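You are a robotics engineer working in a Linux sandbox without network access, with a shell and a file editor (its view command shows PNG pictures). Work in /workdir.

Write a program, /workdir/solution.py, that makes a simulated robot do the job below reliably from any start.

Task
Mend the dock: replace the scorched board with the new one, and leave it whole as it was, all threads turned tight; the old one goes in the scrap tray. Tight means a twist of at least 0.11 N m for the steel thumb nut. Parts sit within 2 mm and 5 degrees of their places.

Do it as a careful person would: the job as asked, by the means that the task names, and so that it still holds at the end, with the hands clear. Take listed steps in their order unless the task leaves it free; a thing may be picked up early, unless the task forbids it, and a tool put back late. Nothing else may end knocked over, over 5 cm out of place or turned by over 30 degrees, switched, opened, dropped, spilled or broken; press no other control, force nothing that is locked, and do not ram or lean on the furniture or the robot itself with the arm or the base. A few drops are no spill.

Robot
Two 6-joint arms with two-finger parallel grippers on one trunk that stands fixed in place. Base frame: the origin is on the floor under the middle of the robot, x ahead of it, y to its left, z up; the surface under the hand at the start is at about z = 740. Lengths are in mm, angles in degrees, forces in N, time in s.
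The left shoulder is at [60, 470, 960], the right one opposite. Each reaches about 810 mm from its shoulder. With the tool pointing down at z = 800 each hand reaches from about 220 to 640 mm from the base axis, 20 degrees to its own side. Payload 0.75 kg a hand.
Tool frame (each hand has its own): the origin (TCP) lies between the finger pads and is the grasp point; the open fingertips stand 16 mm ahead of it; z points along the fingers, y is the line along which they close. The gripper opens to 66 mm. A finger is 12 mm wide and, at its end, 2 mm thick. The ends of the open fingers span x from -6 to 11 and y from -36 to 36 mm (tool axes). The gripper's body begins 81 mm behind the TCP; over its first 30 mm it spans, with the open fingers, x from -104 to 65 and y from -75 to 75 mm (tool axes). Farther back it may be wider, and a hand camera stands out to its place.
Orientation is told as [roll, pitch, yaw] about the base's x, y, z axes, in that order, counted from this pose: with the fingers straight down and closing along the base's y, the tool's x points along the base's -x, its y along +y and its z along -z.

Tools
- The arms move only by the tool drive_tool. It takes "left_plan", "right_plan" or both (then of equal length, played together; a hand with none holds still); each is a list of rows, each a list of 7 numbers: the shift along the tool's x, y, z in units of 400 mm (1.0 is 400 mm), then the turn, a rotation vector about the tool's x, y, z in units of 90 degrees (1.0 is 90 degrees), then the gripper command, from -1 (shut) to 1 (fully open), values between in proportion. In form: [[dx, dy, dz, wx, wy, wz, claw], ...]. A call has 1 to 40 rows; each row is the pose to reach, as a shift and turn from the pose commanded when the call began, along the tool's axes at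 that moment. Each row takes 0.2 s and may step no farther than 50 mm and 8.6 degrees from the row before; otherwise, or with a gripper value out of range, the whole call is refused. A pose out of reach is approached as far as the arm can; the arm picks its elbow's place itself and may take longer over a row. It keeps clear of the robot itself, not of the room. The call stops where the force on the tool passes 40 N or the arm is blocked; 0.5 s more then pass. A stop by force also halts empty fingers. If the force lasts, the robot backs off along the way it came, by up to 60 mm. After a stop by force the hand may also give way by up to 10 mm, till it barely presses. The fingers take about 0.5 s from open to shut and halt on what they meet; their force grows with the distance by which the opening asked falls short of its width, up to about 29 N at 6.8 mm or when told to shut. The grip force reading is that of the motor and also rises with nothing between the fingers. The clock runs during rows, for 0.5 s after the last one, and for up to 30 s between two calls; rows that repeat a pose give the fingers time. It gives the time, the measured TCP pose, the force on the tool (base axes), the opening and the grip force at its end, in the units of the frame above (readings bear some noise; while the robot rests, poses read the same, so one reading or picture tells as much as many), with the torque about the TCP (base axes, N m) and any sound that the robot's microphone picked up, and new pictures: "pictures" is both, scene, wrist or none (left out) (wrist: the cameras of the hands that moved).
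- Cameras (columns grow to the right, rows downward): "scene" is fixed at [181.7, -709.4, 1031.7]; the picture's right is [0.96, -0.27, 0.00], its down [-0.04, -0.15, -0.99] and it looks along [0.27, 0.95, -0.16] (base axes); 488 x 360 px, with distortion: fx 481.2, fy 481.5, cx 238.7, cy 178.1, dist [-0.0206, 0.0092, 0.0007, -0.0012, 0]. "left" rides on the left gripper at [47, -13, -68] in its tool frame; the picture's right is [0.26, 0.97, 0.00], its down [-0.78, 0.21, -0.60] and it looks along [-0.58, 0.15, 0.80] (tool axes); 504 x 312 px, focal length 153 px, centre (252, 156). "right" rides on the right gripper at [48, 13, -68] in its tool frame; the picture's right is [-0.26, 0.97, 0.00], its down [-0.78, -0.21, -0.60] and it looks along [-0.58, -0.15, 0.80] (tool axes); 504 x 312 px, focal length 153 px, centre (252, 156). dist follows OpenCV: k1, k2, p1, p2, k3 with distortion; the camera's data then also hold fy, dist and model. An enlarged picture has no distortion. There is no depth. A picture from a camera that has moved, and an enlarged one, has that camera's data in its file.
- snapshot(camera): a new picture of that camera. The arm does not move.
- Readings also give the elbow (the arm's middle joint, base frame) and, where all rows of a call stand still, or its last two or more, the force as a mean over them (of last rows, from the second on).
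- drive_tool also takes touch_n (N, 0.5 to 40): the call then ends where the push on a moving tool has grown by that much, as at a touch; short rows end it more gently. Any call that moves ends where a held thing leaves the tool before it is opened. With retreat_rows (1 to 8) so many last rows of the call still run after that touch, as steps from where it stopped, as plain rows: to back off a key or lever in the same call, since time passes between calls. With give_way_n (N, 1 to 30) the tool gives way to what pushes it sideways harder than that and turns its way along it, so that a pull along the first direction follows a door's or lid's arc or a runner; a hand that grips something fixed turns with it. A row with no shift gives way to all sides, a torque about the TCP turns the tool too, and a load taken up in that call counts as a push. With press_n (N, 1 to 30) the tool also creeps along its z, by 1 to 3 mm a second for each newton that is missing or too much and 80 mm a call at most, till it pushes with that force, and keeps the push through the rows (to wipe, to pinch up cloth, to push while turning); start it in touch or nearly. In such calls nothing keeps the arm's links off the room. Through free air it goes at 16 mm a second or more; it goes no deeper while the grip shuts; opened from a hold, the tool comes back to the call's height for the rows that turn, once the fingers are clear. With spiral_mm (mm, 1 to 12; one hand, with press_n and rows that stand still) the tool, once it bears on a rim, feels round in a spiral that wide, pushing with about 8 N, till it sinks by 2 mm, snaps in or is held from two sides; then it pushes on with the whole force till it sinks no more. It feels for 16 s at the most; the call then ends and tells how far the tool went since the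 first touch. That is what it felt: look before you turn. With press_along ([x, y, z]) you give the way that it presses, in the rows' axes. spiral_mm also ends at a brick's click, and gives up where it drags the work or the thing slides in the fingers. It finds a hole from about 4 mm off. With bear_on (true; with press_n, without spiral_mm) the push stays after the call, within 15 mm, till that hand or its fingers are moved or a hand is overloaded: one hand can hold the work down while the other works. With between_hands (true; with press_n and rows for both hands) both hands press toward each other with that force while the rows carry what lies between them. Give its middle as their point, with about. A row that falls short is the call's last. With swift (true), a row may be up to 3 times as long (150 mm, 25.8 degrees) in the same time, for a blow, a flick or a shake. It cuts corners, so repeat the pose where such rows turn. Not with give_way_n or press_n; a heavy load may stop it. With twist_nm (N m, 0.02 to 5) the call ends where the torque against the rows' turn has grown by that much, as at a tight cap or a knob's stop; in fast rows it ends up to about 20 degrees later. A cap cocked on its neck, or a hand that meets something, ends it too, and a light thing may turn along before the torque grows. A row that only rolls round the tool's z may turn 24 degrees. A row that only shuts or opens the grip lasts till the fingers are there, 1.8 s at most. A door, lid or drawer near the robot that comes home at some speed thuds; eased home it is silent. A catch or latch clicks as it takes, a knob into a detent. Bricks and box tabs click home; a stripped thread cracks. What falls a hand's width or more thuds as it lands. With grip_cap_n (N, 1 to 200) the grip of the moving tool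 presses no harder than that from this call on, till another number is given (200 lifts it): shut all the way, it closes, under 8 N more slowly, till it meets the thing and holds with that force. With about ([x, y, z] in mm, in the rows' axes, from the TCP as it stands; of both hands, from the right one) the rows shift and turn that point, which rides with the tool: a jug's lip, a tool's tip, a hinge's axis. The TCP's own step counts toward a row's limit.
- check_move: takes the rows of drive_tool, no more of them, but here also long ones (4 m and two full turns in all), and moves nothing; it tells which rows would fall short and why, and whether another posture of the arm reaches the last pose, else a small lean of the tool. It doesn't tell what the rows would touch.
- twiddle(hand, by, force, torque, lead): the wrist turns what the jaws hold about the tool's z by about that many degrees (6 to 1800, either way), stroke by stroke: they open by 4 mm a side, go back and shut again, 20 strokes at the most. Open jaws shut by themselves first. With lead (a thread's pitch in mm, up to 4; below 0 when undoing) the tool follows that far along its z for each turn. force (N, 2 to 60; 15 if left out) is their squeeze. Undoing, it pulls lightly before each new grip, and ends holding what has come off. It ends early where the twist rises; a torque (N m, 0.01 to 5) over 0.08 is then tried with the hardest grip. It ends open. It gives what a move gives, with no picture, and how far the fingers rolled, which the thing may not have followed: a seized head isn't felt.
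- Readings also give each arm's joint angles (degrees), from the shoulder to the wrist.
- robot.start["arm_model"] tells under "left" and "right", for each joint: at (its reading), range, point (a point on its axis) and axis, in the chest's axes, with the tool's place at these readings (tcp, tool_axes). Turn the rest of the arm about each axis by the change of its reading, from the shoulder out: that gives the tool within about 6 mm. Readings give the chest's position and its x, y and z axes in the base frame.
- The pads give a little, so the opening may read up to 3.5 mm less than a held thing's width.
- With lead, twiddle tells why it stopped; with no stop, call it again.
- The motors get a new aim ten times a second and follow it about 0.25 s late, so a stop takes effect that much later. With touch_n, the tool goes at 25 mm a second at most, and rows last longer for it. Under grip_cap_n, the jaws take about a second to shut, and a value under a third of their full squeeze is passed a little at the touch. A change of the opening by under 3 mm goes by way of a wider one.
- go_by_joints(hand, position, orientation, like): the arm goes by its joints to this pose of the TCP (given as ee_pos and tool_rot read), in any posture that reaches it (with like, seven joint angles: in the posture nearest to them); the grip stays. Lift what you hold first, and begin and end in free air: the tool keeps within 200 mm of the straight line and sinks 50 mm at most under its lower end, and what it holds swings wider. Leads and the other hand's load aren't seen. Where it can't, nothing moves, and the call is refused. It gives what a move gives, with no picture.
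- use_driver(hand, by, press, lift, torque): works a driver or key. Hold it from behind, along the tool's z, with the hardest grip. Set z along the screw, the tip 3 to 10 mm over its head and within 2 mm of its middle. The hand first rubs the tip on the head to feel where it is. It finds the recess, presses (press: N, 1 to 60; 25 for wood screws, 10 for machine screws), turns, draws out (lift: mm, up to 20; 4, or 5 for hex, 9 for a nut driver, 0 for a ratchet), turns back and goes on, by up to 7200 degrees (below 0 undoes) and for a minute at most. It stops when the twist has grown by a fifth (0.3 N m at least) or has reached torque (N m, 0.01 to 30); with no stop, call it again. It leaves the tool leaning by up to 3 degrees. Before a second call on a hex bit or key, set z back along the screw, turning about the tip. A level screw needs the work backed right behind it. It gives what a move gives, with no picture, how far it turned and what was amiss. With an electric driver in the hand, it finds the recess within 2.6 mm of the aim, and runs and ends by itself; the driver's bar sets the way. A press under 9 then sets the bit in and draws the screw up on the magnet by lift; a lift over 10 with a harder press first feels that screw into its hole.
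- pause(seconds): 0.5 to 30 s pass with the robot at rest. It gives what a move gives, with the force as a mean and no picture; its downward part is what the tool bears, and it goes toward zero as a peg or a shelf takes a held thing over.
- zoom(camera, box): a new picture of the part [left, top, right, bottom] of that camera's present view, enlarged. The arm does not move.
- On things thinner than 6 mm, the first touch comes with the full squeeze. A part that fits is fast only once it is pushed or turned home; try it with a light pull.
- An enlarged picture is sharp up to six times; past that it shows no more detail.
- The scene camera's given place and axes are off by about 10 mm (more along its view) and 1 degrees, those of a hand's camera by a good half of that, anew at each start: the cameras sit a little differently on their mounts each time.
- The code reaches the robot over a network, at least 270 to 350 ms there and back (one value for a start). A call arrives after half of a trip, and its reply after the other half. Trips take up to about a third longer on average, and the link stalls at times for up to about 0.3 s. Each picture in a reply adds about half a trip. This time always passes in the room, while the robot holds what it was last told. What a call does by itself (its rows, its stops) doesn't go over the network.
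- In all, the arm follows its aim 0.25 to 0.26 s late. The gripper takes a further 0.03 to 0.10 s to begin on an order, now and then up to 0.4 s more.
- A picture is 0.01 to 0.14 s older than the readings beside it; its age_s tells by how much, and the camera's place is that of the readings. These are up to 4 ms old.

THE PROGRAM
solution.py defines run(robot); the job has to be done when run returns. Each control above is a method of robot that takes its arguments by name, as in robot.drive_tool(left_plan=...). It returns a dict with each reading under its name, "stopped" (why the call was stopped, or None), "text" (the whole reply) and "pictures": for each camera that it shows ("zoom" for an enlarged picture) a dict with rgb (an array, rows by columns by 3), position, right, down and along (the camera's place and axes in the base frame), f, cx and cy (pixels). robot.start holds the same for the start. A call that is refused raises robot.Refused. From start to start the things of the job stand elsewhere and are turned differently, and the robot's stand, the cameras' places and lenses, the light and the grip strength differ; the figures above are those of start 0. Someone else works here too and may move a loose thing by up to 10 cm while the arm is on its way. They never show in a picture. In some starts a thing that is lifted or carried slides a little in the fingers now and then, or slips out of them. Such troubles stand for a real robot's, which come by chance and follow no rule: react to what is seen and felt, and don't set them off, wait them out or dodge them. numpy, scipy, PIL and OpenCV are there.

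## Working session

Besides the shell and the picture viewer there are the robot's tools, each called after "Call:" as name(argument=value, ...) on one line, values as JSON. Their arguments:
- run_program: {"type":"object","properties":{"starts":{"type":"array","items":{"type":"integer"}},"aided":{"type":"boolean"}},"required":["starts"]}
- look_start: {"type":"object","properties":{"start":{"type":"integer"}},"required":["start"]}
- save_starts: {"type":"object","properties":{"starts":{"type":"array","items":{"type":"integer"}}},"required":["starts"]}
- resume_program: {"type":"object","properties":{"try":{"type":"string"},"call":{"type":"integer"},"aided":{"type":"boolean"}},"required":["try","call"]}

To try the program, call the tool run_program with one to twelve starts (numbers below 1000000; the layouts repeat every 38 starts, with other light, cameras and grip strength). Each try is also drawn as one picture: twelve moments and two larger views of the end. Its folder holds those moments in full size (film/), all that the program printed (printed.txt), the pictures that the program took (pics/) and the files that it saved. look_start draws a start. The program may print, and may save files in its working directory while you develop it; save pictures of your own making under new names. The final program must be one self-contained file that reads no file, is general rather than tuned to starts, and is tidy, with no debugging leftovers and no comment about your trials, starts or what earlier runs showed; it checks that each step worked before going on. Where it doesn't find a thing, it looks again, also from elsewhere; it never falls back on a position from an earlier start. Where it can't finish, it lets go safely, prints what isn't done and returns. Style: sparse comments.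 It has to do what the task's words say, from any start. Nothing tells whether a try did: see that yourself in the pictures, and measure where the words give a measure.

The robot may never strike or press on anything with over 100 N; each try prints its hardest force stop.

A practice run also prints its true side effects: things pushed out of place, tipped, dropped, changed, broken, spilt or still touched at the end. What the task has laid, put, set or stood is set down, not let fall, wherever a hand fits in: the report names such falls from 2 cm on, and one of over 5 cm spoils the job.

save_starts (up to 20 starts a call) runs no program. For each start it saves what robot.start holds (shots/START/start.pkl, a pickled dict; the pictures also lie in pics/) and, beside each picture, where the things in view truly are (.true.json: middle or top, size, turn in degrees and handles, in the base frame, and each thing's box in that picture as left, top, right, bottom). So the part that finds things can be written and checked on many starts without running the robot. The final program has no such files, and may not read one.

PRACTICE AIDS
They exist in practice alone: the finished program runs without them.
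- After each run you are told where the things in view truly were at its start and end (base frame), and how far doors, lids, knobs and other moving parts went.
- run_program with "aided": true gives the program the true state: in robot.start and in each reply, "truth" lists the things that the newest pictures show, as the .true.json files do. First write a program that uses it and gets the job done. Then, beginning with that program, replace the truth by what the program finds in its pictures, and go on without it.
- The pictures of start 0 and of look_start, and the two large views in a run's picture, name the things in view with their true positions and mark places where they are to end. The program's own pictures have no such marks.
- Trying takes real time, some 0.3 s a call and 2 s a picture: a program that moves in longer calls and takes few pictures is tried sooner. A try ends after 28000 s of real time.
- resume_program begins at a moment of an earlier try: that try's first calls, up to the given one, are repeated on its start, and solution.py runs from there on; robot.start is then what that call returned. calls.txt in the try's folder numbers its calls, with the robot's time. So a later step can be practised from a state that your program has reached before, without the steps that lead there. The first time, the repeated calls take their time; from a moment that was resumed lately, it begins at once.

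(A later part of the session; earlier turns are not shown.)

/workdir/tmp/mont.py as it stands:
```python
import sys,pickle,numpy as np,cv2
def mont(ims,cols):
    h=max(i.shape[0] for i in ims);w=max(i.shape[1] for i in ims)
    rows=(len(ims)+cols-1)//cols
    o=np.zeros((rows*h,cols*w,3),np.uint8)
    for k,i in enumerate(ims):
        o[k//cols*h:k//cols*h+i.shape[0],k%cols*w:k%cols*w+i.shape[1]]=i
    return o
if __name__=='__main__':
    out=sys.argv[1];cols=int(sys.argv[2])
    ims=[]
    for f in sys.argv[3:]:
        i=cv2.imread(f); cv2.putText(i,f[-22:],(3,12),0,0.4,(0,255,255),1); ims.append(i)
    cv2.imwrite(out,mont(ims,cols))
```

```bash
cd /workdir; cat dev/geo.py dev/shape.py dev/models.py dev/devlib.py dev/build.py
```

```text
from collections import namedtuple

import cv2
import numpy as np
from scipy.ndimage import gaussian_filter1d
from scipy.signal import fftconvolve
from scipy.spatial.transform import Rotation

# ---------------------------------------------------------------- poses (4 x 4, mm and degrees)

X, Y, Z = np.eye(3)
DOWN = np.diag([-1.0, 1.0, -1.0])


def rot(vector):
    return Rotation.from_rotvec(np.asarray(vector, float), degrees=True).as_matrix()


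def rotvec(R):
    return Rotation.from_matrix(R[:3, :3]).as_rotvec(degrees=True)


def pose(p=(0, 0, 0), R=None):
    T = np.eye(4)
    T[:3, 3] = p
    if R is not None:
        T[:3, :3] = R[:3, :3]
    return T


def inv(T):
    return pose(-T[:3, :3].T @ T[:3, 3], T[:3, :3].T)


def apply(T, points):
    return np.asarray(points, float) @ T[:3, :3].T + T[:3, 3]


def shifted(T, d):
    return pose(T[:3, 3] + d, T)


def turned(T, vector, about):
    R = rot(vector)
    return pose(about - R @ about, R) @ T


def yaw_of(T):
    return np.degrees(np.arctan2(T[..., 1, 0] - T[..., 0, 1], T[..., 0, 0] + T[..., 1, 1]))


def tilt_of(T):
    return np.degrees(np.arccos(np.clip(T[2, 2], -1, 1)))


def flat(x, y, z, yaw=0.0):
    x, y, z, yaw = np.broadcast_arrays(x, y, z, np.radians(yaw))
    c, s, nil = np.cos(yaw), np.sin(yaw), 0 * yaw
    rows = [c, -s, nil, x, s, c, nil, y, nil, nil, nil + 1, z, nil, nil, nil, nil + 1]
    return np.stack(rows, axis=-1).reshape(*yaw.shape, 4, 4)


def norm(v):
    return np.linalg.norm(v, axis=-1)


def unit(v):
    return v / np.maximum(norm(v), 1e-9)[..., None]


def wrap(angle, period=360.0):
    return (angle + period / 2) % period - period / 2


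def ramp(v, low, high):
    return np.clip((v - low) / (high - low), 0, 1)

from geo import *  #DEV
# ---------------------------------------------------------------- shapes made of convex solids

TEAL, GREEN, YELLOW, RED, BLUE, BLACK, STEEL, GREY, TABLE, HIDDEN = range(10)
HUES = {TEAL: (184, 22), GREEN: (135, 26), YELLOW: (45, 18), RED: (0, 16), BLUE: (225, 24)}


def ring(x0, x1, y0, y1, z, cut=0.0):
    if not cut:
        return np.array([(x0, y0, z), (x1, y0, z), (x1, y1, z), (x0, y1, z)], float)
    return np.array([(x0 + cut, y0, z), (x1 - cut, y0, z), (x1, y0 + cut, z), (x1, y1 - cut, z),
                     (x1 - cut, y1, z), (x0 + cut, y1, z), (x0, y1 - cut, z), (x0, y0 + cut, z)], float)


def circle(x, y, r, z, n=20):
    a = np.arange(n) * 2 * np.pi / n
    r = r * (1 + (np.pi / n) ** 2 / 3)
    return np.c_[x + r * np.cos(a), y + r * np.sin(a), np.full(n, float(z))]


def box(colour, x, y, length, width, z0, z1, cut=0.0, edges="outline"):
    span = (x - length / 2, x + length / 2, y - width / 2, y + width / 2)
    return colour, ring(*span, z0, cut), ring(*span, z1, cut), edges


def cylinder(colour, x, y, r, z0, z1, r_top=None, edges="outline", n=20):
    return colour, circle(x, y, r, z0, n), circle(x, y, r_top or r, z1, n), edges


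class Shape:
    """Solids (colour, lower ring, upper ring, edges); edges is outline, rim, both, all or none."""

    def __init__(self, solids):
        planes, self.first, ends, faces, owner, kind = [], [], [], [], [], []
        for k, (_, low, high, edges) in enumerate(solids):
            n, f = len(low), len(planes)
            middle = (low.mean(0) + high.mean(0)) / 2
            after = np.roll(np.arange(n), -1)
            normals = np.vstack([np.cross(low, low[after]).sum(0), np.cross(high, high[after]).sum(0),
                                 np.cross(high[after] - low, high - low[after])])
            points = np.vstack([low.mean(0), high.mean(0), (low + high + low[after] + high[after]) / 4])
            normals = unit(normals) * np.sign(((points - middle) * normals).sum(1))[:, None]
            planes += list(np.c_[normals, (normals * points).sum(1)])
            self.first.append(f)
            outline = edges in ("outline", "both", "all")
            for i, j in enumerate(after):
                ends += [(low[i], low[j]), (high[i], high[j]), (low[j], high[j])]
                faces += [(f, f + 2 + i), (f + 1, f + 2 + i), (f + 2 + i, f + 2 + j)]
                kind += [(outline, edges == "all"), (outline, edges in ("rim", "both", "all")), (outline, edges == "all")]
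                owner += [k] * 3
        self.planes, self.ends, self.faces = np.array(planes), np.array(ends), np.array(faces)
        self.owner, self.kind = np.array(owner), np.array(kind)
        self.colours = np.array([s[0] for s in solids])
        self.tops = np.array([s[2].mean(0) for s in solids])
        self.hulls = [np.vstack(s[1:3]) for s in solids]
        self.points = self.ends[self.kind.any(1)].reshape(-1, 3) if self.kind.any() else self.hulls[0]
        self.middle = (self.points.min(0) + self.points.max(0)) / 2

    def cast(self, eye, rays):
        """Distance and number of the first solid that each ray meets."""
        slope = (rays @ self.planes[:, :3].T).astype(np.float32)
        slope[slope == 0] = 1e-9
        t = (self.planes[:, 3] - self.planes[:, :3] @ eye).astype(np.float32) / slope
        enter = np.maximum.reduceat(np.where(slope < 0, t, 0), self.first, axis=1)
        leave = np.minimum.reduceat(np.where(slope > 0, t, np.inf), self.first, axis=1)
        enter[enter >= leave] = np.inf
        return enter.min(1), enter.argmin(1)

    def contour(self, eye, spacing):
        """Edge number and place along it for points on the edges that show from eye."""
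        front = (self.planes[:, :3] @ eye > self.planes[:, 3])[self.faces]
        shown = np.flatnonzero(self.kind[:, 0] & (front[:, 0] != front[:, 1]) | self.kind[:, 1] & front[:, 0])
        size = norm(unit(self.ends[shown, 0] - eye) - unit(self.ends[shown, 1] - eye)) + 1e-9
        total = np.cumsum(size)
        at = np.arange(spacing / 2, total[-1] if len(total) else 0, spacing)
        k = np.searchsorted(total, at)
        return shown[k], 1 - (total[k] - at) / size[k]

    def at(self, edge, t):
        return self.ends[edge, 0] + (self.ends[edge, 1] - self.ends[edge, 0]) * t[:, None]

from vis import *  #DEV
# ---------------------------------------------------------------- the parts, measured in their own frames

TIP, PAD_X = 16.0, 3.8
STUDS, STUD_TOP, PIN_TOP = (50.0, -55.0), 36.3, 12.7
DOCK_HEIGHT, COVER_TOP, BOARD_SEAT, TRAY_FLOOR = 12.0, 27.0, 5.0, 4.0
NUT_HEIGHT, NUT_RADII, THREAD, PITCH = 11.0, (7.5, 2.7), 4.8, 0.8


def fingers(gap):
    def section(z, side, extra=0.0):
        h = TIP - z
        r = ring(PAD_X - 4.97 - 0.3606 * h, PAD_X + 4.97 + 0.1185 * h,
                 gap / 2 - 0.1 + 0.1 * h, gap / 2 + 1.61 + 0.4503 * h + extra, z)
        r[2:, 0] += (0.074 * h, -0.074 * h)
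        return r * (1, side, 1)

    solids = []
    for side in (-1, 1):
        knuckle = ring(-26, 27, gap / 2 + 4, gap / 2 + 42, -40) * (1, side, 1)
        solids += [(BLACK, section(-22, side), section(TIP, side), "outline"),
                   (HIDDEN, section(-40, side, 2), section(-22, side), "none"),
                   (HIDDEN, knuckle - 18 * Z, knuckle, "none")]
    return Shape(solids)


def cover_solids():
    solids = [(TEAL, ring(-64.9, 64.9, -27.95, 27.95, 0.8), ring(-64.9, 64.9, -27.8, 27.8, COVER_TOP), "rim")]
    for k in (-1, 1):
        solids += [box(BLACK, -2.5, 4.05 + k * 10.5, 70, 3, 27, 32.9), box(BLACK, -2.5 + k * 33.5, 4.05, 3, 24, 27, 32.9)]
    return solids + [box(YELLOW, 6 * k - 11.5, 4.05, 2.6, 7.5, 27, 28.3) for k in range(4)]


def stud_solids(x):
    return [cylinder(STEEL, x, 0, 2.5, 24, STUD_TOP - 1), cylinder(STEEL, x, 0, 2.5, STUD_TOP - 1, STUD_TOP, 1.52, "both")]


def base_solids():
    solids = [box(TABLE, 0, 0, 129.8, 55.8, -7, 0, 1.2, "rim"), box(GREY, 0, 0, 154, 82, -12, -7, 2.5, "none")]
    for x in STUDS:
        solids += [cylinder(STEEL, x, 0, 2.95, 0, 24)] + stud_solids(x)
    for x in (-35, 35):
        solids += [cylinder(STEEL, x, 15, 1.9, 5, 10), cylinder(STEEL, x, 15, 1.9, 10, PIN_TOP, 0.8)]
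    return solids


def board_solids(scorched):
    solids = [box(GREEN, 0, 0, 82, 42, 0, 1.6, 0.8), box(BLACK, 0, 0, 21.9, 13.8, 1.6, 14.8)]
    for x in (-35, 35):
        solids += [cylinder(YELLOW, x, 15, 3.67, 1.6, 1.62, edges="rim"), cylinder(STEEL, x, 15, 2.35, 1.6, 1.64, edges="rim")]
    for y in (0, -12):
        solids += [cylinder(BLUE, -24, y, 4.5, 1.6, 12.3, edges="none"), cylinder(STEEL, -24, y, 3.85, 12.3, 12.4, edges="rim")]
    if scorched:
        return solids + [box(BLACK, 0, 0, 12.6, 19.7, 1.6, 15.2), box(BLACK, 24, -1, 34, 26, 1.6, 1.61, 4, "none")]
    return solids + [box(YELLOW, 0, 0, 12.6, 19.7, 1.6, 15.2), box(BLACK, 25, -3, 9.9, 9.9, 1.6, 3.9)]


NUT = Shape([cylinder(STEEL, 0, 0, NUT_RADII[0], 0, NUT_HEIGHT, edges="rim"),
             cylinder(STEEL, 0, 0, NUT_RADII[1], NUT_HEIGHT, NUT_HEIGHT + 0.02, edges="rim")])
STUD = Shape(stud_solids(0))
COVER = Shape(cover_solids() + [cylinder(BLACK, x, 0, 3.16, 27, 27.02, edges="rim") for x in STUDS])
FITTED_COVER = Shape(cover_solids() + [cylinder(HIDDEN, x, 0, 9, 27, 44, edges="none") for x in STUDS])
BASE = Shape(base_solids())
NEW_BOARD, OLD_BOARD = Shape(board_solids(False)), Shape(board_solids(True))
TRAY = Shape([(RED, ring(-59.5, 59.5, -39.5, 39.5, 1, 4), ring(-62.5, 62.5, -42.6, 42.6, 18, 4), "outline")])

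# The fingertips' height on a part, the pads' offset, the opening round it and on it, the height over
# its seat at which it meets its pins or studs, and its holes for them.
Hold = namedtuple("Hold", "height offset opening gap entry holes")
BOARD_HOLD = Hold(4.5, PAD_X, 32, 18.9, PIN_TOP - BOARD_SEAT, [(-35, 15, 0), (35, 15, 0)])
COVER_HOLD = Hold(14.0, PAD_X, 66, 54.9, STUD_TOP - 24, [(x, 0, 24) for x in STUDS])
NUT_HOLD = Hold(3.5, 2.0, 26, 13.5, STUD_TOP - COVER_TOP - THREAD, [(0, 0, 0)])
from scene import *  #DEV
import pickle,base64
np.set_printoptions(precision=2,suppress=True,linewidth=200)
KEYS='offset skew goal opening lag command wanted way mount tint adrift reading held'.split()
TRUTH=[[]]
class Shim:
    def __init__(s,robot,start): s.robot,s.start=robot,start
    def __getattr__(s,k): return getattr(s.robot,k)
def log_call(self,control,arguments):
    r=self.reply
    LOG.append((control,self.name,{k:v for k,v in arguments.items() if "plan" not in k},{k:v for k,v in r.items() if k!="pictures"},self.T,self.goal,dict(wanted=self.wanted,command=self.command,way=self.way.copy(),lag=self.lag.copy(),reading=self.reading)))
    if r.get('truth'): TRUTH[0]=r['truth']
    extra=[l.replace('; the commanded pose is now the measured one','') for l in r["text"].split("\n") if not l.startswith(("left_","right_","chest","time")) and "joints allow" not in l]
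    f=lambda v:'('+' '.join('%.1f'%x for x in v)+')'
    say(f"  [{len(LOG)}] {r['time']} {self.name[0]}",f(apply(self.T,TIP*Z)),"e"+f(-self.error()),f(rotvec(self.T@inv(self.goal))),"F"+f(self.get("contact_force")),"Tz",self.get("wrist_torque")[2],"q7",self.get("joint angles")[6],"gap",self.gap,*extra)
def log_zoom(self,reply):
    if reply.get('truth'): TRUTH[0]=reply['truth']
    p=dict(reply['pictures']['zoom']); p['rgb']=cv2.imencode('.png',np.ascontiguousarray(p['rgb']))[1]
    LOG.append(("zoom",self.name,p,dict(mount=self.mount,gap=self.gap,tint=self.tint,truth=reply.get("truth"),reading=self.reading,fits=[]),self.T,self.goal))
_out=[]
def say(*a):
    if not _out: _out.append(open('trace.txt','w'))
    _print(*a,file=_out[0],flush=True)
_print=print
def print(*a):
    say(*a)
    if not str(a[0]).startswith('  '): _print(*a)
def restore(robot,cls):
    if not STATE: return cls(robot),0
    st=pickle.loads(base64.b64decode(STATE))
    j=cls(Shim(robot,st['start'])); LOG.extend([('old',)]*st['n'])
    for x,d in zip(j.arms,st['arms']): x.__dict__.update(d)
    for x,d in zip(j.parts,st['parts']): x.__dict__.update(d)
    for x in j.arms: x.corrections={j.parts[k]:v for k,v in x.corrections.items()}; x.load=x.load and j.parts[x.load]
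    j.arm=j.arms[st['arm']]; j.free=st['free']
    return j,st['step']
def save(j,step):
    robot=j.arms[0].robot
    start={k:v for k,v in robot.start.items() if k!='pictures'}; start['pictures']={k:{**robot.start['pictures'][k],'rgb':np.zeros((312,504,3),np.uint8)} for k in ('left','right')}
    pickle.dump(dict(n=len(LOG),step=step,start=start,arm=j.arms.index(j.arm),free=j.free,parts=[{k:getattr(p,k) for k in ('T','seat','fitted')} for p in j.parts],
        arms=[{**{k:getattr(x,k) for k in KEYS},'corrections':{j.parts.index(k):v for k,v in x.corrections.items()},'load':x.load and j.parts.index(x.load),'reply':{k:v for k,v in x.reply.items() if k!='pictures'}} for x in j.arms]),open(f'state_{len(LOG)}.pkl','wb')); say('STATE',len(LOG),step,j.arm.reply['time']); tr()
def dump(): pickle.dump(LOG,open('log.pkl','wb'))
def shape_name(s):
    return next((k for k,v in globals().items() if v is s),'?')
def note(arm,shape,T,doubt,others,spread,found):
    l=next(l for l in LOG[::-1] if l[0]=='zoom')
    l[3]['fits'].append(dict(shape=shape_name(shape),T=T,doubt=doubt,spread=spread,gain=found.matches[0][0].view.gain if found.matches else 1,others=[(shape_name(s),t) for s,t in others],found=found.T,score=found.score,support=found.support))
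    f=lambda v:'('+' '.join('%.1f'%x for x in v)+')'
    say(f"    <{len(LOG)}> {shape_name(shape)} {found.score:.2f} {found.support:.2f} at",f(found.T[:3,3]),'%.1f tilt %.1f'%(yaw_of(found.T),tilt_of(found.T)),'moved',f((found.T-T)[:3,3]),f(rotvec(found.T@inv(T))))
def tr():
    if TRUTH[0]: say('      TRUE',*['%s(%d %d %d;%d,%s)'%(t['name'].replace('dock ','')[:3],*t['centre'],t['yaw'],t.get('tilt')) for t in TRUTH[0] if 'centre' in t and any(n in t['name'] for n in ('nut','board','tray','base','cover'))])
import sys,re,base64
final='--final' in sys.argv
state=[a[8:] for a in sys.argv if a.startswith('--state=')]
mods=[a for a in sys.argv[1:] if not a.startswith('--')]
out=''
for m in ['geo','shape','vis','models','arm','scene']+mods:
    t=''
    for l in open(f'/workdir/dev/{m}.py'):
        if '#DEV' in l and (final or re.match(r'from \w+ import \*',l)): continue
        t+=l
    out+=t.strip('\n')+'\n\n\n'
if state: out+='STATE=%r\n'%base64.b64encode(open(state[0],'rb').read())
elif not final: out+='STATE=None\n'
compile(out,'solution.py','exec')
open('/workdir/solution.py','w').write(out.rstrip('\n')+'\n')
```

```bash
cd /workdir; cat dev/vis.py; cat tmp/ed.py tmp/f.py
```

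```text
from shape import *  #DEV
# ---------------------------------------------------------------- pictures and fitting shapes to them


def camera_pose(picture):
    axes = np.c_[picture["right"], picture["down"], picture["along"]]
    return pose(picture["position"], Rotation.from_matrix(axes).as_matrix())


def white_of(rgb):
    pixels = cv2.blur(rgb, (5, 5))[::4, ::4].reshape(-1, 3).astype(float)
    top, low = pixels.max(1), pixels.min(1)
    plain = (top - low < 0.3 * top) & (top < 250)
    if plain.sum() < 50:
        return np.full(3, 170.0)
    return np.median(pixels[plain & (top >= np.percentile(top[plain], 75))], axis=0)


class View:
    """A picture; cam is the camera's pose in the frame that the bodies are given in."""

    def __init__(self, picture, cam, tint=None, shrink=1):
        self.cam, self.f, self.gain = cam, picture["f"] / shrink, shrink
        self.centre = np.array([picture["cx"], picture["cy"]]) / shrink - 0.5
        self.size = np.array(picture["rgb"].shape[1::-1]) // shrink
        white = white_of(picture["rgb"])
        self.tint = white / white.mean() if tint is None else tint
        self.rgb = cv2.resize((picture["rgb"] / self.tint).astype(np.float32), None, fx=1 / shrink, fy=1 / shrink,
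                              interpolation=cv2.INTER_AREA)
        self.level = max(white.mean(), 60.0)
        smooth = cv2.GaussianBlur(self.rgb, (0, 0), 0.7)
        hue, saturation, value = cv2.split(cv2.cvtColor(smooth, cv2.COLOR_RGB2HSV))
        vivid = ramp(saturation * value / (value + 12), 0.09, 0.3)
        self.colour = [(vivid * ramp(np.abs(wrap(hue - h)), 1.4 * w, 0.7 * w)).astype(np.float32)
                       for h, w in HUES.values()]
        self.light = np.log(smooth.mean(2) + 8)
        self.warmth = np.log((smooth[..., 0] + 25) / (smooth[..., 2] + 25))

    def project(self, points):
        c = (np.asarray(points, float) - self.cam[:3, 3]) @ self.cam[:3, :3]
        return self.centre + self.f * c[..., :2] / np.maximum(c[..., 2:], 1.0)

    def rays(self, pixels):
        d = (np.asarray(pixels, float) - self.centre) / self.f
        return unit(np.concatenate([d, np.ones_like(d[..., :1])], axis=-1)) @ self.cam[:3, :3].T

    def on_plane(self, pixels, z):
        rays = self.rays(pixels)
        return self.cam[:3, 3] + rays * (z - self.cam[2, 3]) / np.minimum(rays[..., 2:], -0.05)

    def inside(self, pixels, margin=0):
        return ((pixels >= margin) & (pixels <= self.size - 1 - margin)).all(-1)

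    def cast(self, bodies, pixels):
        """Distance, colour, body and solid that the models show at these pixels."""
        rays = self.rays(pixels)
        depth, colour = np.full(len(rays), np.inf), np.full(len(rays), TABLE)
        body, solid = np.full(len(rays), -1), np.full(len(rays), -1)
        for b, (shape, T) in enumerate(bodies):
            d, k = shape.cast(apply(inv(T), self.cam[:3, 3]), rays @ T[:3, :3])
            near = d < depth
            depth[near], colour[near], body[near], solid[near] = d[near], shape.colours[k[near]], b, k[near]
        return depth, colour, body, solid

    def patches(self, colour, z):
        """Middle, length, width and direction of each patch of a colour, taken to lie at this height."""
        mask = cv2.morphologyEx((self.colour[colour] > 0.4).astype(np.uint8), cv2.MORPH_CLOSE, np.ones((5, 5)))
        for outline in cv2.findContours(mask, cv2.RETR_EXTERNAL, cv2.CHAIN_APPROX_NONE)[0]:
            if cv2.contourArea(outline) > 40:
                middle, size, yaw = cv2.minAreaRect(self.on_plane(outline[:, 0], z)[:, :2].astype(np.float32))
                yield np.array(middle), max(size), min(size), yaw + 90 * (size[1] > size[0])

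    def rings(self, middle, z, radii):
        """Strength and place of the clearest few sets of circles with these radii, near middle and at this height."""
        steps = 0.7 * np.arange(-190, 191)
        grid = np.stack(np.meshgrid(middle[0] + steps, middle[1] + steps, z), axis=-1)[:, :, 0]
        down, across = np.gradient(cv2.GaussianBlur(sample(self.light, self.project(grid)), (0, 0), 0.8))
        slope, spoke = (across + 1j * down) ** 2, steps[176:-176] + 1j * steps[176:-176, None]
        slope /= np.abs(slope) + 1e-4
        weight = sum(np.exp(-(np.abs(spoke) - r) ** 2 / 0.5) / np.sqrt(r) for r in radii)
        score = fftconvolve(slope, weight / weight.sum() * np.exp(-2j * np.angle(spoke)), "same").real
        peaks = (score == cv2.dilate(score, np.ones((21, 21)))) & (score > 0.25)
        return sorted(zip(score[peaks], grid[peaks]), key=lambda peak: -peak[0])[:4]

    def plain_areas(self):
        """A number for each connected area that is light and has neither colour nor edges; 0 elsewhere."""
        light = cv2.GaussianBlur(self.light, (0, 0), 1.0)
        plain = (np.hypot(*np.gradient(light)) < 0.025) & (np.max(self.colour, axis=0) < 0.4)
        plain &= light > np.log(0.3 * self.level + 8)
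        return cv2.connectedComponents(cv2.erode(plain.astype(np.uint8), np.ones((3, 3))), connectivity=4)[1]


def sample(image, pixels):
    pixels = pixels.astype(np.float32)
    return cv2.remap(image, pixels[..., 0], pixels[..., 1], cv2.INTER_LINEAR, borderMode=cv2.BORDER_REPLICATE)


class Edges:
    """The visible edge points of a body in a view, with the colours to expect on their two sides."""

    def __init__(self, view, shape, T, others, spacing=4.0):
        self.view = view
        eye = apply(inv(T), view.cam[:3, 3])
        edge, t = shape.contour(eye, spacing / view.f)
        pixel = view.project(apply(T, shape.at(edge, t)))
        keep = view.inside(pixel, 4)
        edge, t, pixel = edge[keep], t[keep], pixel[keep]
        points = shape.at(edge, t)
        along = unit(view.project(apply(T, shape.at(edge, t + 0.01))) - pixel)
        normal = np.c_[-along[:, 1], along[:, 0]]
        n = len(edge)
        offsets = np.array([-2.5, -0.7, 0.7, 2.5])[:, None, None] * normal
        found = view.cast([(shape, T)] + others, (pixel + offsets).reshape(-1, 2))
        depth, colour, body, solid = (a.reshape(4, n) for a in found)
        own = (body == 0) & (solid == shape.owner[edge])
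        covered = ~own & (depth < norm(points - eye) - 1.5 - 3 * norm(points - eye) / view.f)
        same = (colour[1] == colour[2]) & ~(own[1] & own[2]) & (colour[1] != STEEL)
        keep = (own[1] | own[2]) & ~covered[1:3].any(0) & ~(covered & (body > 0)).any(0)
        keep &= ~same & (colour != HIDDEN).all(0)
        self.edge, self.t, self.points = edge[keep], t[keep], points[keep]
        self.pixel, self.normal = pixel[keep], normal[keep]
        self.sides = np.where(colour[1] == colour[2], colour[::3], colour[1:3])[:, keep]
        top = view.project(apply(T, shape.tops[shape.owner[self.edge]]))
        self.inward = np.sign(((top - self.pixel) * self.normal).sum(1))

    def strength(self, reach):
        """How well each place across each edge point suits it, and the picture's gradient there."""
        view = self.view
        steps = np.arange(-reach - 2, reach + 3)
        line = self.pixel[:, None] + self.normal[:, None] * steps[None, :, None]
        along = (self.normal[:, ::-1] * (1.3, -1.3))[:, None]

        def read(image, rows=slice(None)):
            return sum(sample(image, line[rows] + k * along[rows]) for k in (-1, 0, 1)) / 3

        rgb = read(view.rgb)
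        gradient = norm(gaussian_filter1d(rgb, 0.8, axis=1, order=1))[:, 2:-2]
        contrast = view.gain * gradient / (rgb.mean(2)[:, 2:-2] + 30)
        a, b = self.sides
        match = np.zeros_like(gradient)
        for c, image in enumerate(view.colour):
            rows = np.flatnonzero((a == c) != (b == c))
            if len(rows):
                m = read(image, rows)
                step = (m[:, :-4] - m[:, 4:]) * np.where(a[rows] == c, 1, -1)[:, None]
                match[rows] = np.maximum(match[rows], ramp(step, 0.05, 0.6))
        light, warmth = read(view.light), read(view.warmth)
        step, hue_step = (view.gain * (v[:, 4:] - v[:, :-4]) for v in (light, warmth))
        plain = (a >= BLACK) & (b >= BLACK)
        either = plain & ((a == STEEL) | (b == STEEL))
        match[plain] = ramp(step * np.sign(b - a)[:, None], 0.03, 0.35)[plain]
        match[a == b] = ramp(step * self.inward[:, None] + 0.7 * np.abs(hue_step), 0.03, 0.25)[a == b]
        match = np.maximum(match, ramp(np.hypot(step, 0.7 * hue_step), 0.03, 0.25) * np.where(either, 1.0, 0.3)[:, None])
        return (match * contrast / (contrast + 0.04)).astype(np.float32), gradient

    def search(self, reach):
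        """The offset of the best place across each edge point, and its quality."""
        score, g = self.strength(reach + 1)
        left, mid, right = g[:, :-2], g[:, 1:-1], g[:, 2:]
        steps = np.arange(-reach, reach + 1)
        score = score[:, 1:-1] * (mid >= left) * (mid > right)
        k = (score * (1 - 0.4 * (steps / reach) ** 2)).argmax(1)
        rows = np.arange(len(k))
        left, mid, right = left[rows, k], mid[rows, k], right[rows, k]
        fine = np.clip(0.5 * (right - left) / np.maximum(2 * mid - left - right, 1e-6), -0.5, 0.5)
        return steps[k] + fine, score[rows, k]

    def across(self, T, pixels):
        return ((self.view.project(apply(T, self.points)) - pixels) * self.normal).sum(1)


class Fit:
    """A pose; score is the share of edge points found, support that share in the worst held direction."""

    def __init__(self, T, score=0.0, support=0.0):
        self.T, self.score, self.support = T, score, support
        self.matches = ()  #DEV

    @property
    def merit(self):
        return (2 * self.score + self.support) / 3


class Fitter:
    """Lays the edges of a body on those of some views; doubt is in mm and degrees along the body's axes."""

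    def __init__(self, views, shapes, T, others, doubt, pivot=None):
        self.views, self.shapes, self.prior, self.others = views, shapes, T, list(others)
        self.doubt = np.asarray(doubt, float)
        self.pivot = shapes[0].middle if pivot is None else np.asarray(pivot, float)

    def moved(self, T, d):
        return T @ pose(d[:3]) @ turned(np.eye(4), d[3:], self.pivot)

    def edges(self, T, spacing):
        found = [Edges(view, shape, T, self.others, spacing) for view, shape in zip(self.views, self.shapes)]
        return [e for e in found if len(e.pixel) >= 10]

    def slopes(self, T, edges):
        return np.stack([np.concatenate([e.across(self.moved(T, d * 0.01), e.pixel) for e in edges]) / 0.01
                         for d in np.eye(6)], axis=1)

    def guesses(self, T, doubt):
        """Distinct poses within the doubt that suit the pictures, best first."""
        edges = self.edges(T, 5.0)
        if not edges:
            return []
        J = (self.slopes(T, edges) * doubt).astype(np.float32)
        reach = int(np.clip(1.3 * np.percentile(norm(J), 80), 5, 110))
        strength = np.vstack([e.strength(reach)[0] for e in edges])
        rng = np.random.default_rng(0)
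        swarm, step = rng.uniform(-1, 1, (30, 80, 6)), 0.3
        for width in np.geomspace(max(1.0, reach / 7), 1.0, 6):
            table = gaussian_filter1d(cv2.dilate(strength, np.ones((1, 2 * int(width) + 1))), width, axis=1)
            column = np.clip(np.rint(J @ swarm.reshape(-1, 6).T.astype(np.float32)).astype(int) + reach, 0, 2 * reach)
            total = np.take_along_axis(table, column, axis=1).mean(0).reshape(len(swarm), -1)
            total *= 1 - 0.02 * (swarm ** 2).sum(2)
            best = swarm[np.arange(len(swarm)), total.argmax(1)][np.argsort(-total.max(1))]
            swarm = best[:, None] + step * rng.normal(size=(len(best), 40, 6)) * np.linspace(0, 1, 40)[:, None] ** 0.3
            step *= 0.65
        kept = []
        for d in best:
            if all(np.percentile(np.abs(J @ (d - other)), 85) > 4 for other in kept):
                kept.append(d)
        return [self.moved(T, d * doubt) for d in kept]

    def refine(self, T, reaches, spread):
        pull = 1.0 / np.asarray(spread, float) ** 2
        for reach in reaches:
            edges = self.edges(T, 5.0 if reach > 2 else 3.0)
            if not edges:
                return Fit(T)
            offsets, qualities = zip(*(e.search(reach) for e in edges))
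            targets = [e.pixel + e.normal * offset[:, None] for e, offset in zip(edges, offsets)]
            quality, r, J = np.concatenate(qualities), -np.concatenate(offsets), self.slopes(T, edges)
            for width in (1.3, 0.9, 0.7, 0.6):
                weight = quality * np.clip(1 - (r / (width * reach)) ** 2, 0, 1) ** 2 / reach ** 2
                away = inv(self.prior) @ T
                away = np.r_[apply(away, self.pivot) - self.pivot, rotvec(away)]
                normal = J.T @ (J * weight[:, None]) + np.diag(pull)
                T = self.moved(T, -np.linalg.solve(normal, J.T @ (weight * r) + pull * away))
                r = np.concatenate([e.across(T, target) for e, target in zip(edges, targets)])
        good = (np.abs(r) < 1.3) & (quality > 0.15)
        held, whole = J[good, :2].T @ J[good, :2], J[:, :2].T @ J[:, :2] + 1e-3 * np.eye(2)
        found = Fit(T, good.mean(), np.linalg.eigvals(np.linalg.solve(whole, held)).real.min())
        found.matches = list(zip(edges, targets, qualities))  #DEV
        return found

    def best(self, spread=None):
        best = Fit(self.prior)
        for T in self.guesses(self.prior, self.doubt)[:4]:
            for T in self.guesses(T, self.doubt / 3)[:1]:
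                found = self.refine(T, (6, 4, 3, 2), self.doubt if spread is None else spread)
                best = max(best, found, key=lambda f: f.merit)
            if best.merit > 0.88:
                break
        return best
def sub(path,*pairs):
    path='/workdir/dev/'+path+'.py'
    t=open(path).read()
    for a,b in pairs:
        assert t.count(a)==1,(path,a,t.count(a))
        t=t.replace(a,b)
    open(path,'w').write(t)
def method(path,name,text):
    """replace a whole def"""
    import re
    path='/workdir/dev/'+path+'.py'
    t=open(path).read()+'\n\n    def END'
    m=list(re.finditer(r'(?ms)^    def %s\(.*?(?=\n+(?:    def |    @|class |def |# -))'%name,t)); assert len(m)==1,(name,len(m))
    a,b=m[0].span()
    t=t[:a]+text.strip('\n')+t[b:] if text else t[:a].rstrip('\n')+t[b:]
    open(path,'w').write(t[:-len('\n\n    def END')])
import sys; sys.path.insert(0,'/workdir/dev')
from dbg import *
import models
from models import *
L=load(sys.argv[1]); cols=int(sys.argv[2]); sc=float(sys.argv[3])
idx=[]
for a in sys.argv[4:]:
    if '-' in a: x,y=a.split('-'); idx+=list(range(int(x),min(len(L),int(y))+1))
    else: idx.append(int(a))
ims=[]
for i in idx:
    l=L[i-1]
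    if l[0]!='zoom': continue
    v=View(l[2],l[4]@l[3]['mount'],l[3]['tint']); fits=[]; txt=str(i)
    for f in l[3]['fits']:
        if not hasattr(models,f['shape']): continue
        s=getattr(models,f['shape']); oth=[(fingers(l[3]['gap']),l[4])]+[(getattr(models,n),t) for n,t in f['others'] if hasattr(models,n)]
        e=Edges(v,s,f['found'],oth,3)
        if not len(e.pixel): continue
        off,q=e.search(2); F=Fit(f['found']); F.matches=[(e,e.pixel+e.normal*off[:,None],q)]; fits.append(F)
        txt+=' %s %.2f %.2f'%(f['shape'],f['score'],f['support'])
    ims.append(draw(v,fits,sc=sc,text=txt))
sheet(ims,cols)
```

```bash
cd /workdir/runs/027_start0; cat printed.txt | head -40; grep -n "STEP\|Trying\|rests at\|STATE\|gauge" trace.txt | cut -c1-150
```

```text
Trying again: the new board was not where it had been.
Trying again: the new board would not go on.
1:STEP fit the new board
14:Trying again: the new board was not where it had been.
16:STATE 284 5 462.3
53:    rests at [5.88 5.19] [0. 0. 0.]
74:    rests at [5.91 6.19] [2.18 0.   0.  ]
87:    rests at [6.11 6.13] [-2.18  0.    0.  ]
101:    rests at [5.98 5.66] [1.09 1.89 0.  ]
125:    rests at [6.56 6.25] [-1.09 -1.89  0.  ]
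144:    rests at [5.67 6.12] [-1.09  1.89  0.  ]
162:    rests at [5.83 6.04] [ 1.09 -1.89  0.  ]
164:Trying again: the new board would not go on.
166:STATE 421 5 631.2
226:    rests at [0.45 0.63] [0. 0. 0.]
229:STATE 477 6 708.4
231:STEP put the cover back
281:    rests at [0.49 1.09] [0. 0. 0.]
284:STATE 526 7 778.9
286:STEP tighten the second thumb nut
323:    rests at [3.35] [0. 0. 0.]
343:    rests at [3.37] [1.64 0.   0.  ]
357:    rests at [-0.74] [-1.64  0.    0.  ]
381:    gauge 1.9
429:    gauge -0.6
433:STATE 663 8 1010.8
435:STEP tighten the first thumb nut
472:    rests at [-0.74] [0. 0. 0.]
497:    gauge 0.8
519:    gauge -0.9
523:STATE 743 9 1155.7
```

```bash
cd /workdir/runs/027_start0; sed -n 16,75p trace.txt | sed 's/ Tz [-0-9.]*//; s/ ([-0-9. ]*) F/ F/' | cut -c1-190; echo ...; sed -n 163,230p trace.txt | sed 's/ Tz [-0-9.]*//; s/ ([-0-9. ]*) F/ F/' | cut -c1-190 | grep -v "^  \["
```

```text
STATE 284 5 462.3
      TRUE new(460 -173 748;-156,0) cov(264 140 756;-90,0) ste(279 -34 745;24,0) ste(264 29 745;68,0) bas(381 45 766;-90,0) scr(405 204 750;13,0)
    plan new board right cost 2.1 lean 12 [379.13  49.4  757.  ] -91 True
  [285] 465.4 r (446.5 -169.3 816.2) e(2.1 -0.5 0.2) F(4.5 3.9 -2.5) q7 17.2 gap 31.7
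    <286> NEW_BOARD 0.97 0.97 at (458.3 -170.9 740.3) -154.7 tilt 0.1 moved (-2.0 -0.1 0.3) (-0.0 -0.1 0.0)
  [287] 467.2 r (463.2 -171.3 815.4) e(0.9 -2.5 -0.6) F(-4.0 -3.2 0.9) q7 15.1 gap 31.7
  [288] 470.0 r (464.0 -170.3 768.2) e(1.7 -1.4 -0.2) F(0.5 0.3 1.6) q7 15.7 gap 31.7
    <289> NEW_BOARD 0.99 0.99 at (458.0 -171.1 740.3) -154.8 tilt 0.2 moved (-0.2 -0.3 0.3) (-0.1 -0.1 -0.0)
  [290] 472.0 r (462.4 -170.9 763.9) e(0.4 -1.8 -0.4) F(-0.3 -0.9 1.2) q7 16.4 gap 31.7
  [291] 473.3 r (461.5 -171.0 759.1) e(-0.5 -2.0 -1.3) F(-1.6 -1.2 1.1) q7 16.6 gap 31.7
    <292> NEW_BOARD 0.96 0.97 at (457.7 -170.9 739.8) -154.7 tilt 0.1 moved (-0.2 0.1 -0.2) (0.1 0.0 0.0)
  [293] 475.0 r (461.6 -170.8 758.4) e(-0.3 -1.7 -0.9) F(-0.9 -0.8 1.7) q7 16.6 gap 31.7
  [294] 476.0 r (462.3 -169.8 758.5) e(0.5 -0.8 -0.8) F(1.1 0.0 -1.0) q7 16.6 gap 31.7
  [295] 477.5 r (463.1 -168.5 751.7) e(1.3 0.6 1.3) F(1.4 1.5 2.4) q7 16.7 gap 31.7
  [296] 478.7 r (460.1 -170.7 743.7) e(-1.7 -1.7 -2.6) F(-2.4 -1.4 2.6) q7 16.7 gap 31.7
  [297] 479.8 r (460.5 -170.0 743.7) e(-1.3 -1.0 -2.6) F(-1.8 -1.9 -0.1) q7 16.8 gap 31.7
  [298] 480.9 r (462.7 -168.2 744.6) e(0.9 0.8 -1.8) F(3.8 2.4 -0.9) q7 17.0 gap 31.7
  [299] 481.9 r (463.2 -168.4 744.7) e(1.4 0.6 -1.7) F(2.1 1.4 -0.5) q7 17.3 gap 31.7
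  [300] 483.0 r (461.4 -168.7 744.3) e(-0.4 0.3 -2.1) F(0.6 -0.5 -1.9) q7 17.1 gap 31.7
  [301] 484.5 r (461.2 -169.5 744.2) e(-0.6 -0.5 -2.1) F(0.8 0.8 0.2) q7 17.3 gap 18.9
  [302] 487.5 r (461.3 -168.9 809.3) e(-0.5 0.2 -3.0) F(0.6 0.9 -4.4) q7 15.6 gap 18.9
    <303> NEW_BOARD 0.91 0.92 at (458.1 -170.2 806.2) -154.4 tilt 0.4 moved (0.4 0.1 -0.1) (-0.1 0.1 -0.1)
    plan new board right cost 1.2 lean 12 [379.13  49.4  757.  ] -91 True
  [304] 491.4 r (376.7 51.3 809.4) e(-2.5 -1.4 -2.9) F(-5.3 -7.6 -0.1) q7 -34.7 gap 18.9
  [305] 493.9 r (378.2 53.0 782.0) e(-0.9 0.3 -1.1) F(1.6 0.9 1.1) q7 -35.4 gap 18.9
    <306> NEW_BOARD 0.93 0.94 at (378.1 49.6 777.5) -90.7 tilt 0.1 moved (0.0 -0.2 0.1) (0.1 -0.0 -0.1)
    <307> BASE 0.82 0.85 at (381.3 47.7 749.1) -90.7 tilt 0.4 moved (2.1 -1.7 -2.9) (0.2 -0.4 0.2)
  [308] 496.6 r (380.3 52.0 777.3) e(-0.6 1.0 -0.7) F(0.8 2.1 0.5) q7 -35.9 gap 18.9
  [309] 497.9 r (380.1 51.6 773.8) e(-0.8 0.6 -0.2) F(0.9 1.4 0.5) q7 -35.9 gap 18.9
    <310> NEW_BOARD 0.95 0.96 at (380.3 47.9 769.6) -90.6 tilt 0.2 moved (-0.0 0.0 -0.0) (-0.0 0.0 0.0)
  [311] 499.8 r (380.7 50.4 770.5) e(-0.2 -0.6 -0.5) F(0.5 1.0 1.9) q7 -36.1 gap 18.9
  [312] 500.9 r (380.0 49.6 769.9) e(-0.9 -1.4 -1.1) F(-2.3 -3.8 -1.8) q7 -36.1 gap 18.9
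  [313] 501.9 r (380.8 51.2 769.9) e(-0.1 0.1 -1.1) F(3.5 5.7 -1.0) q7 -36.1 gap 18.9
  [314] 503.4 r (380.6 50.4 766.8) e(-0.4 -0.6 -1.2) F(-5.5 -8.2 3.8) q7 -36.2 gap 18.9
  [315] 504.7 r (380.8 50.7 766.7) e(-0.2 -0.3 0.7) F(-5.3 -8.0 5.0) q7 -36.2 gap 18.9
  [316] 505.9 r (381.5 51.5 766.5) e(0.6 0.4 2.5) F(-6.1 -8.2 7.1) q7 -36.2 gap 18.9
    <317> NEW_BOARD 0.94 0.96 at (381.5 48.3 762.6) -90.7 tilt 0.6 moved (-0.0 0.0 0.0) (0.3 0.0 -0.0)
    rests at [5.88 5.19] [0. 0. 0.]
  [318] 508.8 r (380.4 50.8 782.9) e(-0.5 -0.3 -1.1) F(3.3 6.2 -3.3) q7 -36.0 gap 18.9
  [319] 510.3 r (381.9 49.9 776.4) e(-1.2 -1.1 -1.6) F(-5.1 -7.8 0.5) q7 -35.6 gap 18.9
  [320] 511.6 r (382.8 50.5 772.9) e(-0.3 -0.5 -1.1) F(-5.0 -7.8 1.3) q7 -35.6 gap 18.9
    <321> NEW_BOARD 0.94 0.94 at (382.7 47.2 769.2) -91.0 tilt 0.2 moved (0.0 0.0 0.0) (0.1 -0.1 -0.0)
  [322] 513.5 r (383.5 51.0 771.5) e(0.4 -0.1 0.5) F(-3.2 -5.6 0.5) q7 -35.6 gap 18.9
  [323] 514.5 r (384.4 51.5 774.3) e(1.3 0.5 3.3) F(-3.2 -5.1 -0.2) q7 -36.3 gap 18.9
  [324] 515.6 r (385.7 53.0 776.1) e(2.6 1.9 5.2) F(2.7 3.0 0.1) q7 -36.0 gap 18.9
  [325] 516.6 r (385.7 53.0 776.1) e(2.6 1.9 5.2) F(3.0 5.4 0.2) q7 -36.0 gap 18.9
  [326] 517.7 r (385.6 52.9 776.0) e(2.5 1.8 5.1) F(3.0 5.5 -0.3) q7 -36.0 gap 18.9
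  [327] 518.8 r (384.6 50.9 775.4) e(1.5 -0.1 4.4) F(0.0 -2.1 -0.6) q7 -35.9 gap 18.9
  [328] 519.8 r (384.3 51.1 775.5) e(1.2 0.1 4.5) F(1.8 1.6 -0.5) q7 -35.8 gap 18.9
  [329] 520.9 r (384.2 51.0 775.6) e(1.1 -0.0 4.6) F(2.8 2.5 -0.8) q7 -35.8 gap 18.9
  [330] 521.9 r (382.6 51.2 775.6) e(-0.5 0.2 4.6) F(-1.7 -2.7 -0.9) q7 -35.7 gap 18.9
  [331] 523.0 r (382.5 51.2 775.7) e(-0.6 0.2 4.7) F(-0.1 1.0 -1.2) q7 -35.7 gap 18.9
  [332] 524.0 r (382.4 51.2 775.7) e(-0.7 0.2 4.7) F(-1.6 -1.9 -0.6) q7 -35.7 gap 18.9
  [333] 525.5 r (381.6 48.9 767.9) e(-1.5 -2.2 -0.1) F(-5.8 -7.3 1.1) q7 -35.8 gap 18.9
  [334] 526.8 r (381.5 49.1 767.5) e(-1.6 -2.0 1.5) F(-5.9 -8.3 2.3) q7 -35.8 gap 18.9
  [335] 528.0 r (382.2 49.9 767.3) e(-0.9 -1.2 3.3) F(-3.6 -4.7 3.7) q7 -35.8 gap 18.9
  [336] 529.3 r (382.8 50.8 767.1) e(-0.3 -0.3 5.1) F(-1.4 -2.5 4.2) q7 -35.8 gap 18.9
    <337> NEW_BOARD 0.93 0.93 at (382.8 47.4 763.1) -91.0 tilt 0.4 moved (0.0 0.0 -0.0) (-0.1 -0.0 -0.1)
    rests at [5.91 6.19] [2.18 0.   0.  ]
  [338] 532.4 r (380.3 49.2 782.3) e(-2.8 -1.8 -1.7) F(0.8 1.1 -3.6) q7 -35.9 gap 18.9
...
Trying again: the new board would not go on.
      TRUE new(381 42 786;-92,1) cov(264 140 756;-90,0) ste(279 -34 745;24,0) ste(264 29 745;68,0) bas(380 45 766;-90,0) scr(405 204 750;13,0)
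STATE 421 5 631.2
      TRUE new(381 42 786;-92,1) cov(264 140 756;-90,0) ste(279 -34 745;24,0) ste(264 29 745;68,0) bas(380 45 766;-90,0) scr(405 204 750;13,0)
    plan new board right cost 1.0 lean 12 [ 310. -128.  740.] -150 True
    bare 37 0
    <428> NEW_BOARD 0.92 0.92 at (312.3 -128.5 766.6) -150.3 tilt 0.1 moved (0.1 0.0 -0.1) (-0.2 0.1 -0.0)
    touch at 0.1
    <440> NEW_BOARD 0.98 0.99 at (310.5 -129.2 740.0) -150.3 tilt 0.3 moved (-0.1 -0.2 -0.0) (-0.1 0.3 -0.0)
    plan new board right cost 2.1 lean 12 [380.94  47.53 757.  ] -91 True
    <443> NEW_BOARD 0.97 0.96 at (310.8 -129.3 739.8) -150.3 tilt 0.1 moved (0.1 -0.1 -0.2) (-0.1 0.1 -0.1)
    <446> NEW_BOARD 0.97 0.97 at (310.7 -129.1 740.2) -150.3 tilt 0.0 moved (-0.3 -0.0 0.2) (0.0 0.0 0.1)
    <449> NEW_BOARD 0.98 0.97 at (310.6 -129.4 740.0) -150.3 tilt 0.0 moved (-0.1 -0.2 0.0) (0.0 0.0 -0.0)
    <455> NEW_BOARD 0.92 0.93 at (310.6 -129.6 806.1) -149.9 tilt 0.3 moved (0.4 0.2 -0.4) (-0.0 0.0 0.2)
    plan new board right cost 1.3 lean 12 [380.94  47.53 757.  ] -91 True
    <458> NEW_BOARD 0.94 0.95 at (384.1 45.7 779.0) -90.9 tilt 0.2 moved (-0.0 -0.2 0.1) (0.0 -0.0 0.0)
    <459> BASE 0.78 0.71 at (379.4 48.1 750.7) -89.3 tilt 0.3 moved (-1.5 0.6 -1.3) (-0.2 -0.3 1.4)
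    <462> NEW_BOARD 0.96 0.97 at (379.0 47.5 769.5) -89.5 tilt 0.2 moved (0.0 0.0 -0.0) (0.1 0.0 0.0)
    <475> NEW_BOARD 0.92 0.94 at (378.7 48.3 757.6) -89.1 tilt 0.2 moved (0.0 -0.0 0.0) (-0.0 -0.1 0.1)
    rests at [0.45 0.63] [0. 0. 0.]
STATE 477 6 708.4
      TRUE new(380 45 765;-90,0) cov(264 140 756;-90,0) ste(279 -34 745;24,0) ste(264 29 745;68,0) bas(380 45 766;-90,0) scr(405 204 750;13,0)
```

```bash
cd /workdir/dev; python3 ../tmp/f.py ../runs/027_start0 2 1.4 306 307 317 458 459 475 || python3 ../tmp/f.py 027_start0 2 1.4 306 307 317 458 459 475; cat dbg.py | head -80
```

```text
from vis import *
import sys,pickle,glob
sys.path.insert(0,'/workdir/tmp')
from mont import mont
np.set_printoptions(precision=2,suppress=True,linewidth=200)
def draw(view,fits=(),bodies=(),sc=1,text=''):
    im=cv2.resize(np.clip(view.rgb,0,255).astype(np.uint8)[:,:,::-1],None,fx=sc,fy=sc,interpolation=cv2.INTER_CUBIC)
    def dot(p,c):
        p=(p+0.5)*sc-0.5
        if sc>1: cv2.circle(im,(int(p[0]*16),int(p[1]*16)),12,c,-1,cv2.LINE_AA,4)
        elif 0<=p[0]<im.shape[1]-1 and 0<=p[1]<im.shape[0]-1: im[int(p[1]+.5),int(p[0]+.5)]=c
    for i,(s,T) in enumerate(bodies):
        for p in Edges(view,s,T,[b for j,b in enumerate(bodies) if j!=i],3).pixel: dot(p,(255,0,255))
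    for f in fits:
        for e,tg,q in f.matches:
            if e.view is not view: continue
            px=view.project(apply(f.T,e.points));r=((px-tg)*e.normal).sum(1)
            for p,a,b in zip(px,r,q): dot(p,(0,255,0) if abs(a)<1.2 and b>.15 else (0,0,255))
    cv2.putText(im,text,(3,12),0,0.42,(0,0,0),3);cv2.putText(im,text,(3,12),0,0.42,(0,255,255),1)
    return im
def bundle(build,par,obs,free=None,reach=3,prior=1.0):
    """obs: list of (list of (view,kwargs,others)), T; one GN step on par, poses marginalised"""
    keys=list(free or par); H=np.eye(len(keys))*prior; g=np.zeros(len(keys)); cache={}
    def shapes(kw):
        k=tuple(kw.items())
        if k not in cache: cache[k]=[build(**par,**kw)]+[build(**{**par,n:par[n]+1e-3},**kw) for n in keys]
        return cache[k]
    allr=[];sc=[]
    for o in obs:
        T=o['T']
        for it in range(2):
            Js=[];rs=[];ws=[]
            for v,kw,oth in o['views']:
                S=shapes(kw);e=Edges(v,S[0],T,oth,3)
                if not len(e.pixel): continue
                off,q=e.search(reach);tg=e.pixel+e.normal*off[:,None]
                res=lambda s,T:((v.project(apply(T,s.at(e.edge,e.t)))-tg)*e.normal).sum(1)
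                r=res(S[0],T)
                Js.append(np.stack([(res(S[0],T@pose(d[:3]*.01,rot(d[3:]*.01)))-r)/.01 for d in np.eye(6)]+[(res(s,T)-r)/1e-3 for s in S[1:]],1))
                rs.append(r);ws.append(q*np.clip(1-(r/(reach*1.0))**2,0,1)**2)
            J=np.vstack(Js);r=np.concatenate(rs);w=np.concatenate(ws)
            A=J.T@(J*w[:,None]);b=J.T@(w*r)
            pr=np.array(o.get('prior',[1e-3]*6));aw=inv(o.get('T0',T))@T
            A[:6,:6]+=np.diag(pr);b[:6]+=pr*np.r_[aw[:3,3],rotvec(aw)]
            Ai=np.linalg.inv(A[:6,:6]);d=-Ai@b[:6]
            if it==0: T=T@pose(d[:3],rot(d[3:]))
        o['tmp']=(T,Ai,A[:6,6:],b[:6])
        H+=A[6:,6:]-A[6:,:6]@Ai@A[:6,6:];g+=b[6:]-A[6:,:6]@Ai@b[:6]
        allr.append(np.sqrt((w*r*r).sum()/w.sum()));sc.append(((abs(r)<1.2)&(w>.1)).mean());o['score']=sc[-1]
    dp=-np.linalg.solve(H,g)
    for o in obs:
        T,Ai,B,b=o['tmp'];d=-Ai@(b+B@dp);o['T']=T@pose(d[:3],rot(d[3:]))
    par=dict(par)
    for k,x in zip(keys,dp): par[k]=round(float(par[k]+x),3)
    print('rms %.3f score %.3f'%(np.mean(allr),np.mean(sc)))
    return par
def load(run):
    L=pickle.load(open(f'/workdir/runs/{run}/log.pkl','rb'))
    for l in L:
        if l[0]=='zoom' and l[2]['rgb'].ndim<3: l[2]['rgb']=cv2.imdecode(l[2]['rgb'],1)
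    return L
def view_of(l):
    return View(l[2],l[3]['mount'],l[3]['tint'])
def sheet(ims,cols,path='/workdir/tmp/a.png'):
    h=max(i.shape[0] for i in ims);w=max(i.shape[1] for i in ims)
    out=np.zeros((h*(-(-len(ims)//cols)),w*cols,3),np.uint8)
    for k,i in enumerate(ims): out[k//cols*h:k//cols*h+i.shape[0],k%cols*w:k%cols*w+i.shape[1]]=i
    cv2.imwrite(path,out)

def rect(view,T,z,xr,yr,s=5,grid=10):
    xs=np.arange(xr[0],xr[1],1/s);ys=np.arange(yr[1],yr[0],-1/s)
    P=np.stack([*np.meshgrid(xs,ys),np.full((len(ys),len(xs)),float(z))],-1)
    px=view.project(apply(T,P)).astype(np.float32)
    im=cv2.remap(np.clip(view.rgb,0,255).astype(np.uint8)[:,:,::-1],px[...,0],px[...,1],cv2.INTER_CUBIC)
    for x in range(int(np.ceil(xr[0]/grid))*grid,int(xr[1]),grid):
        cv2.putText(im,str(x),(int((x-xr[0])*s)-8,10),0,.33,(0,255,255),1)
        for y in range(int(np.ceil(yr[0]/grid))*grid,int(yr[1]),grid):
            cv2.drawMarker(im,(int((x-xr[0])*s),int((yr[1]-y)*s)),(0,0,255),cv2.MARKER_CROSS,5)
            cv2.putText(im,str(y),(0,int((yr[1]-y)*s)+3),0,.33,(0,255,255),1)
    return im
```

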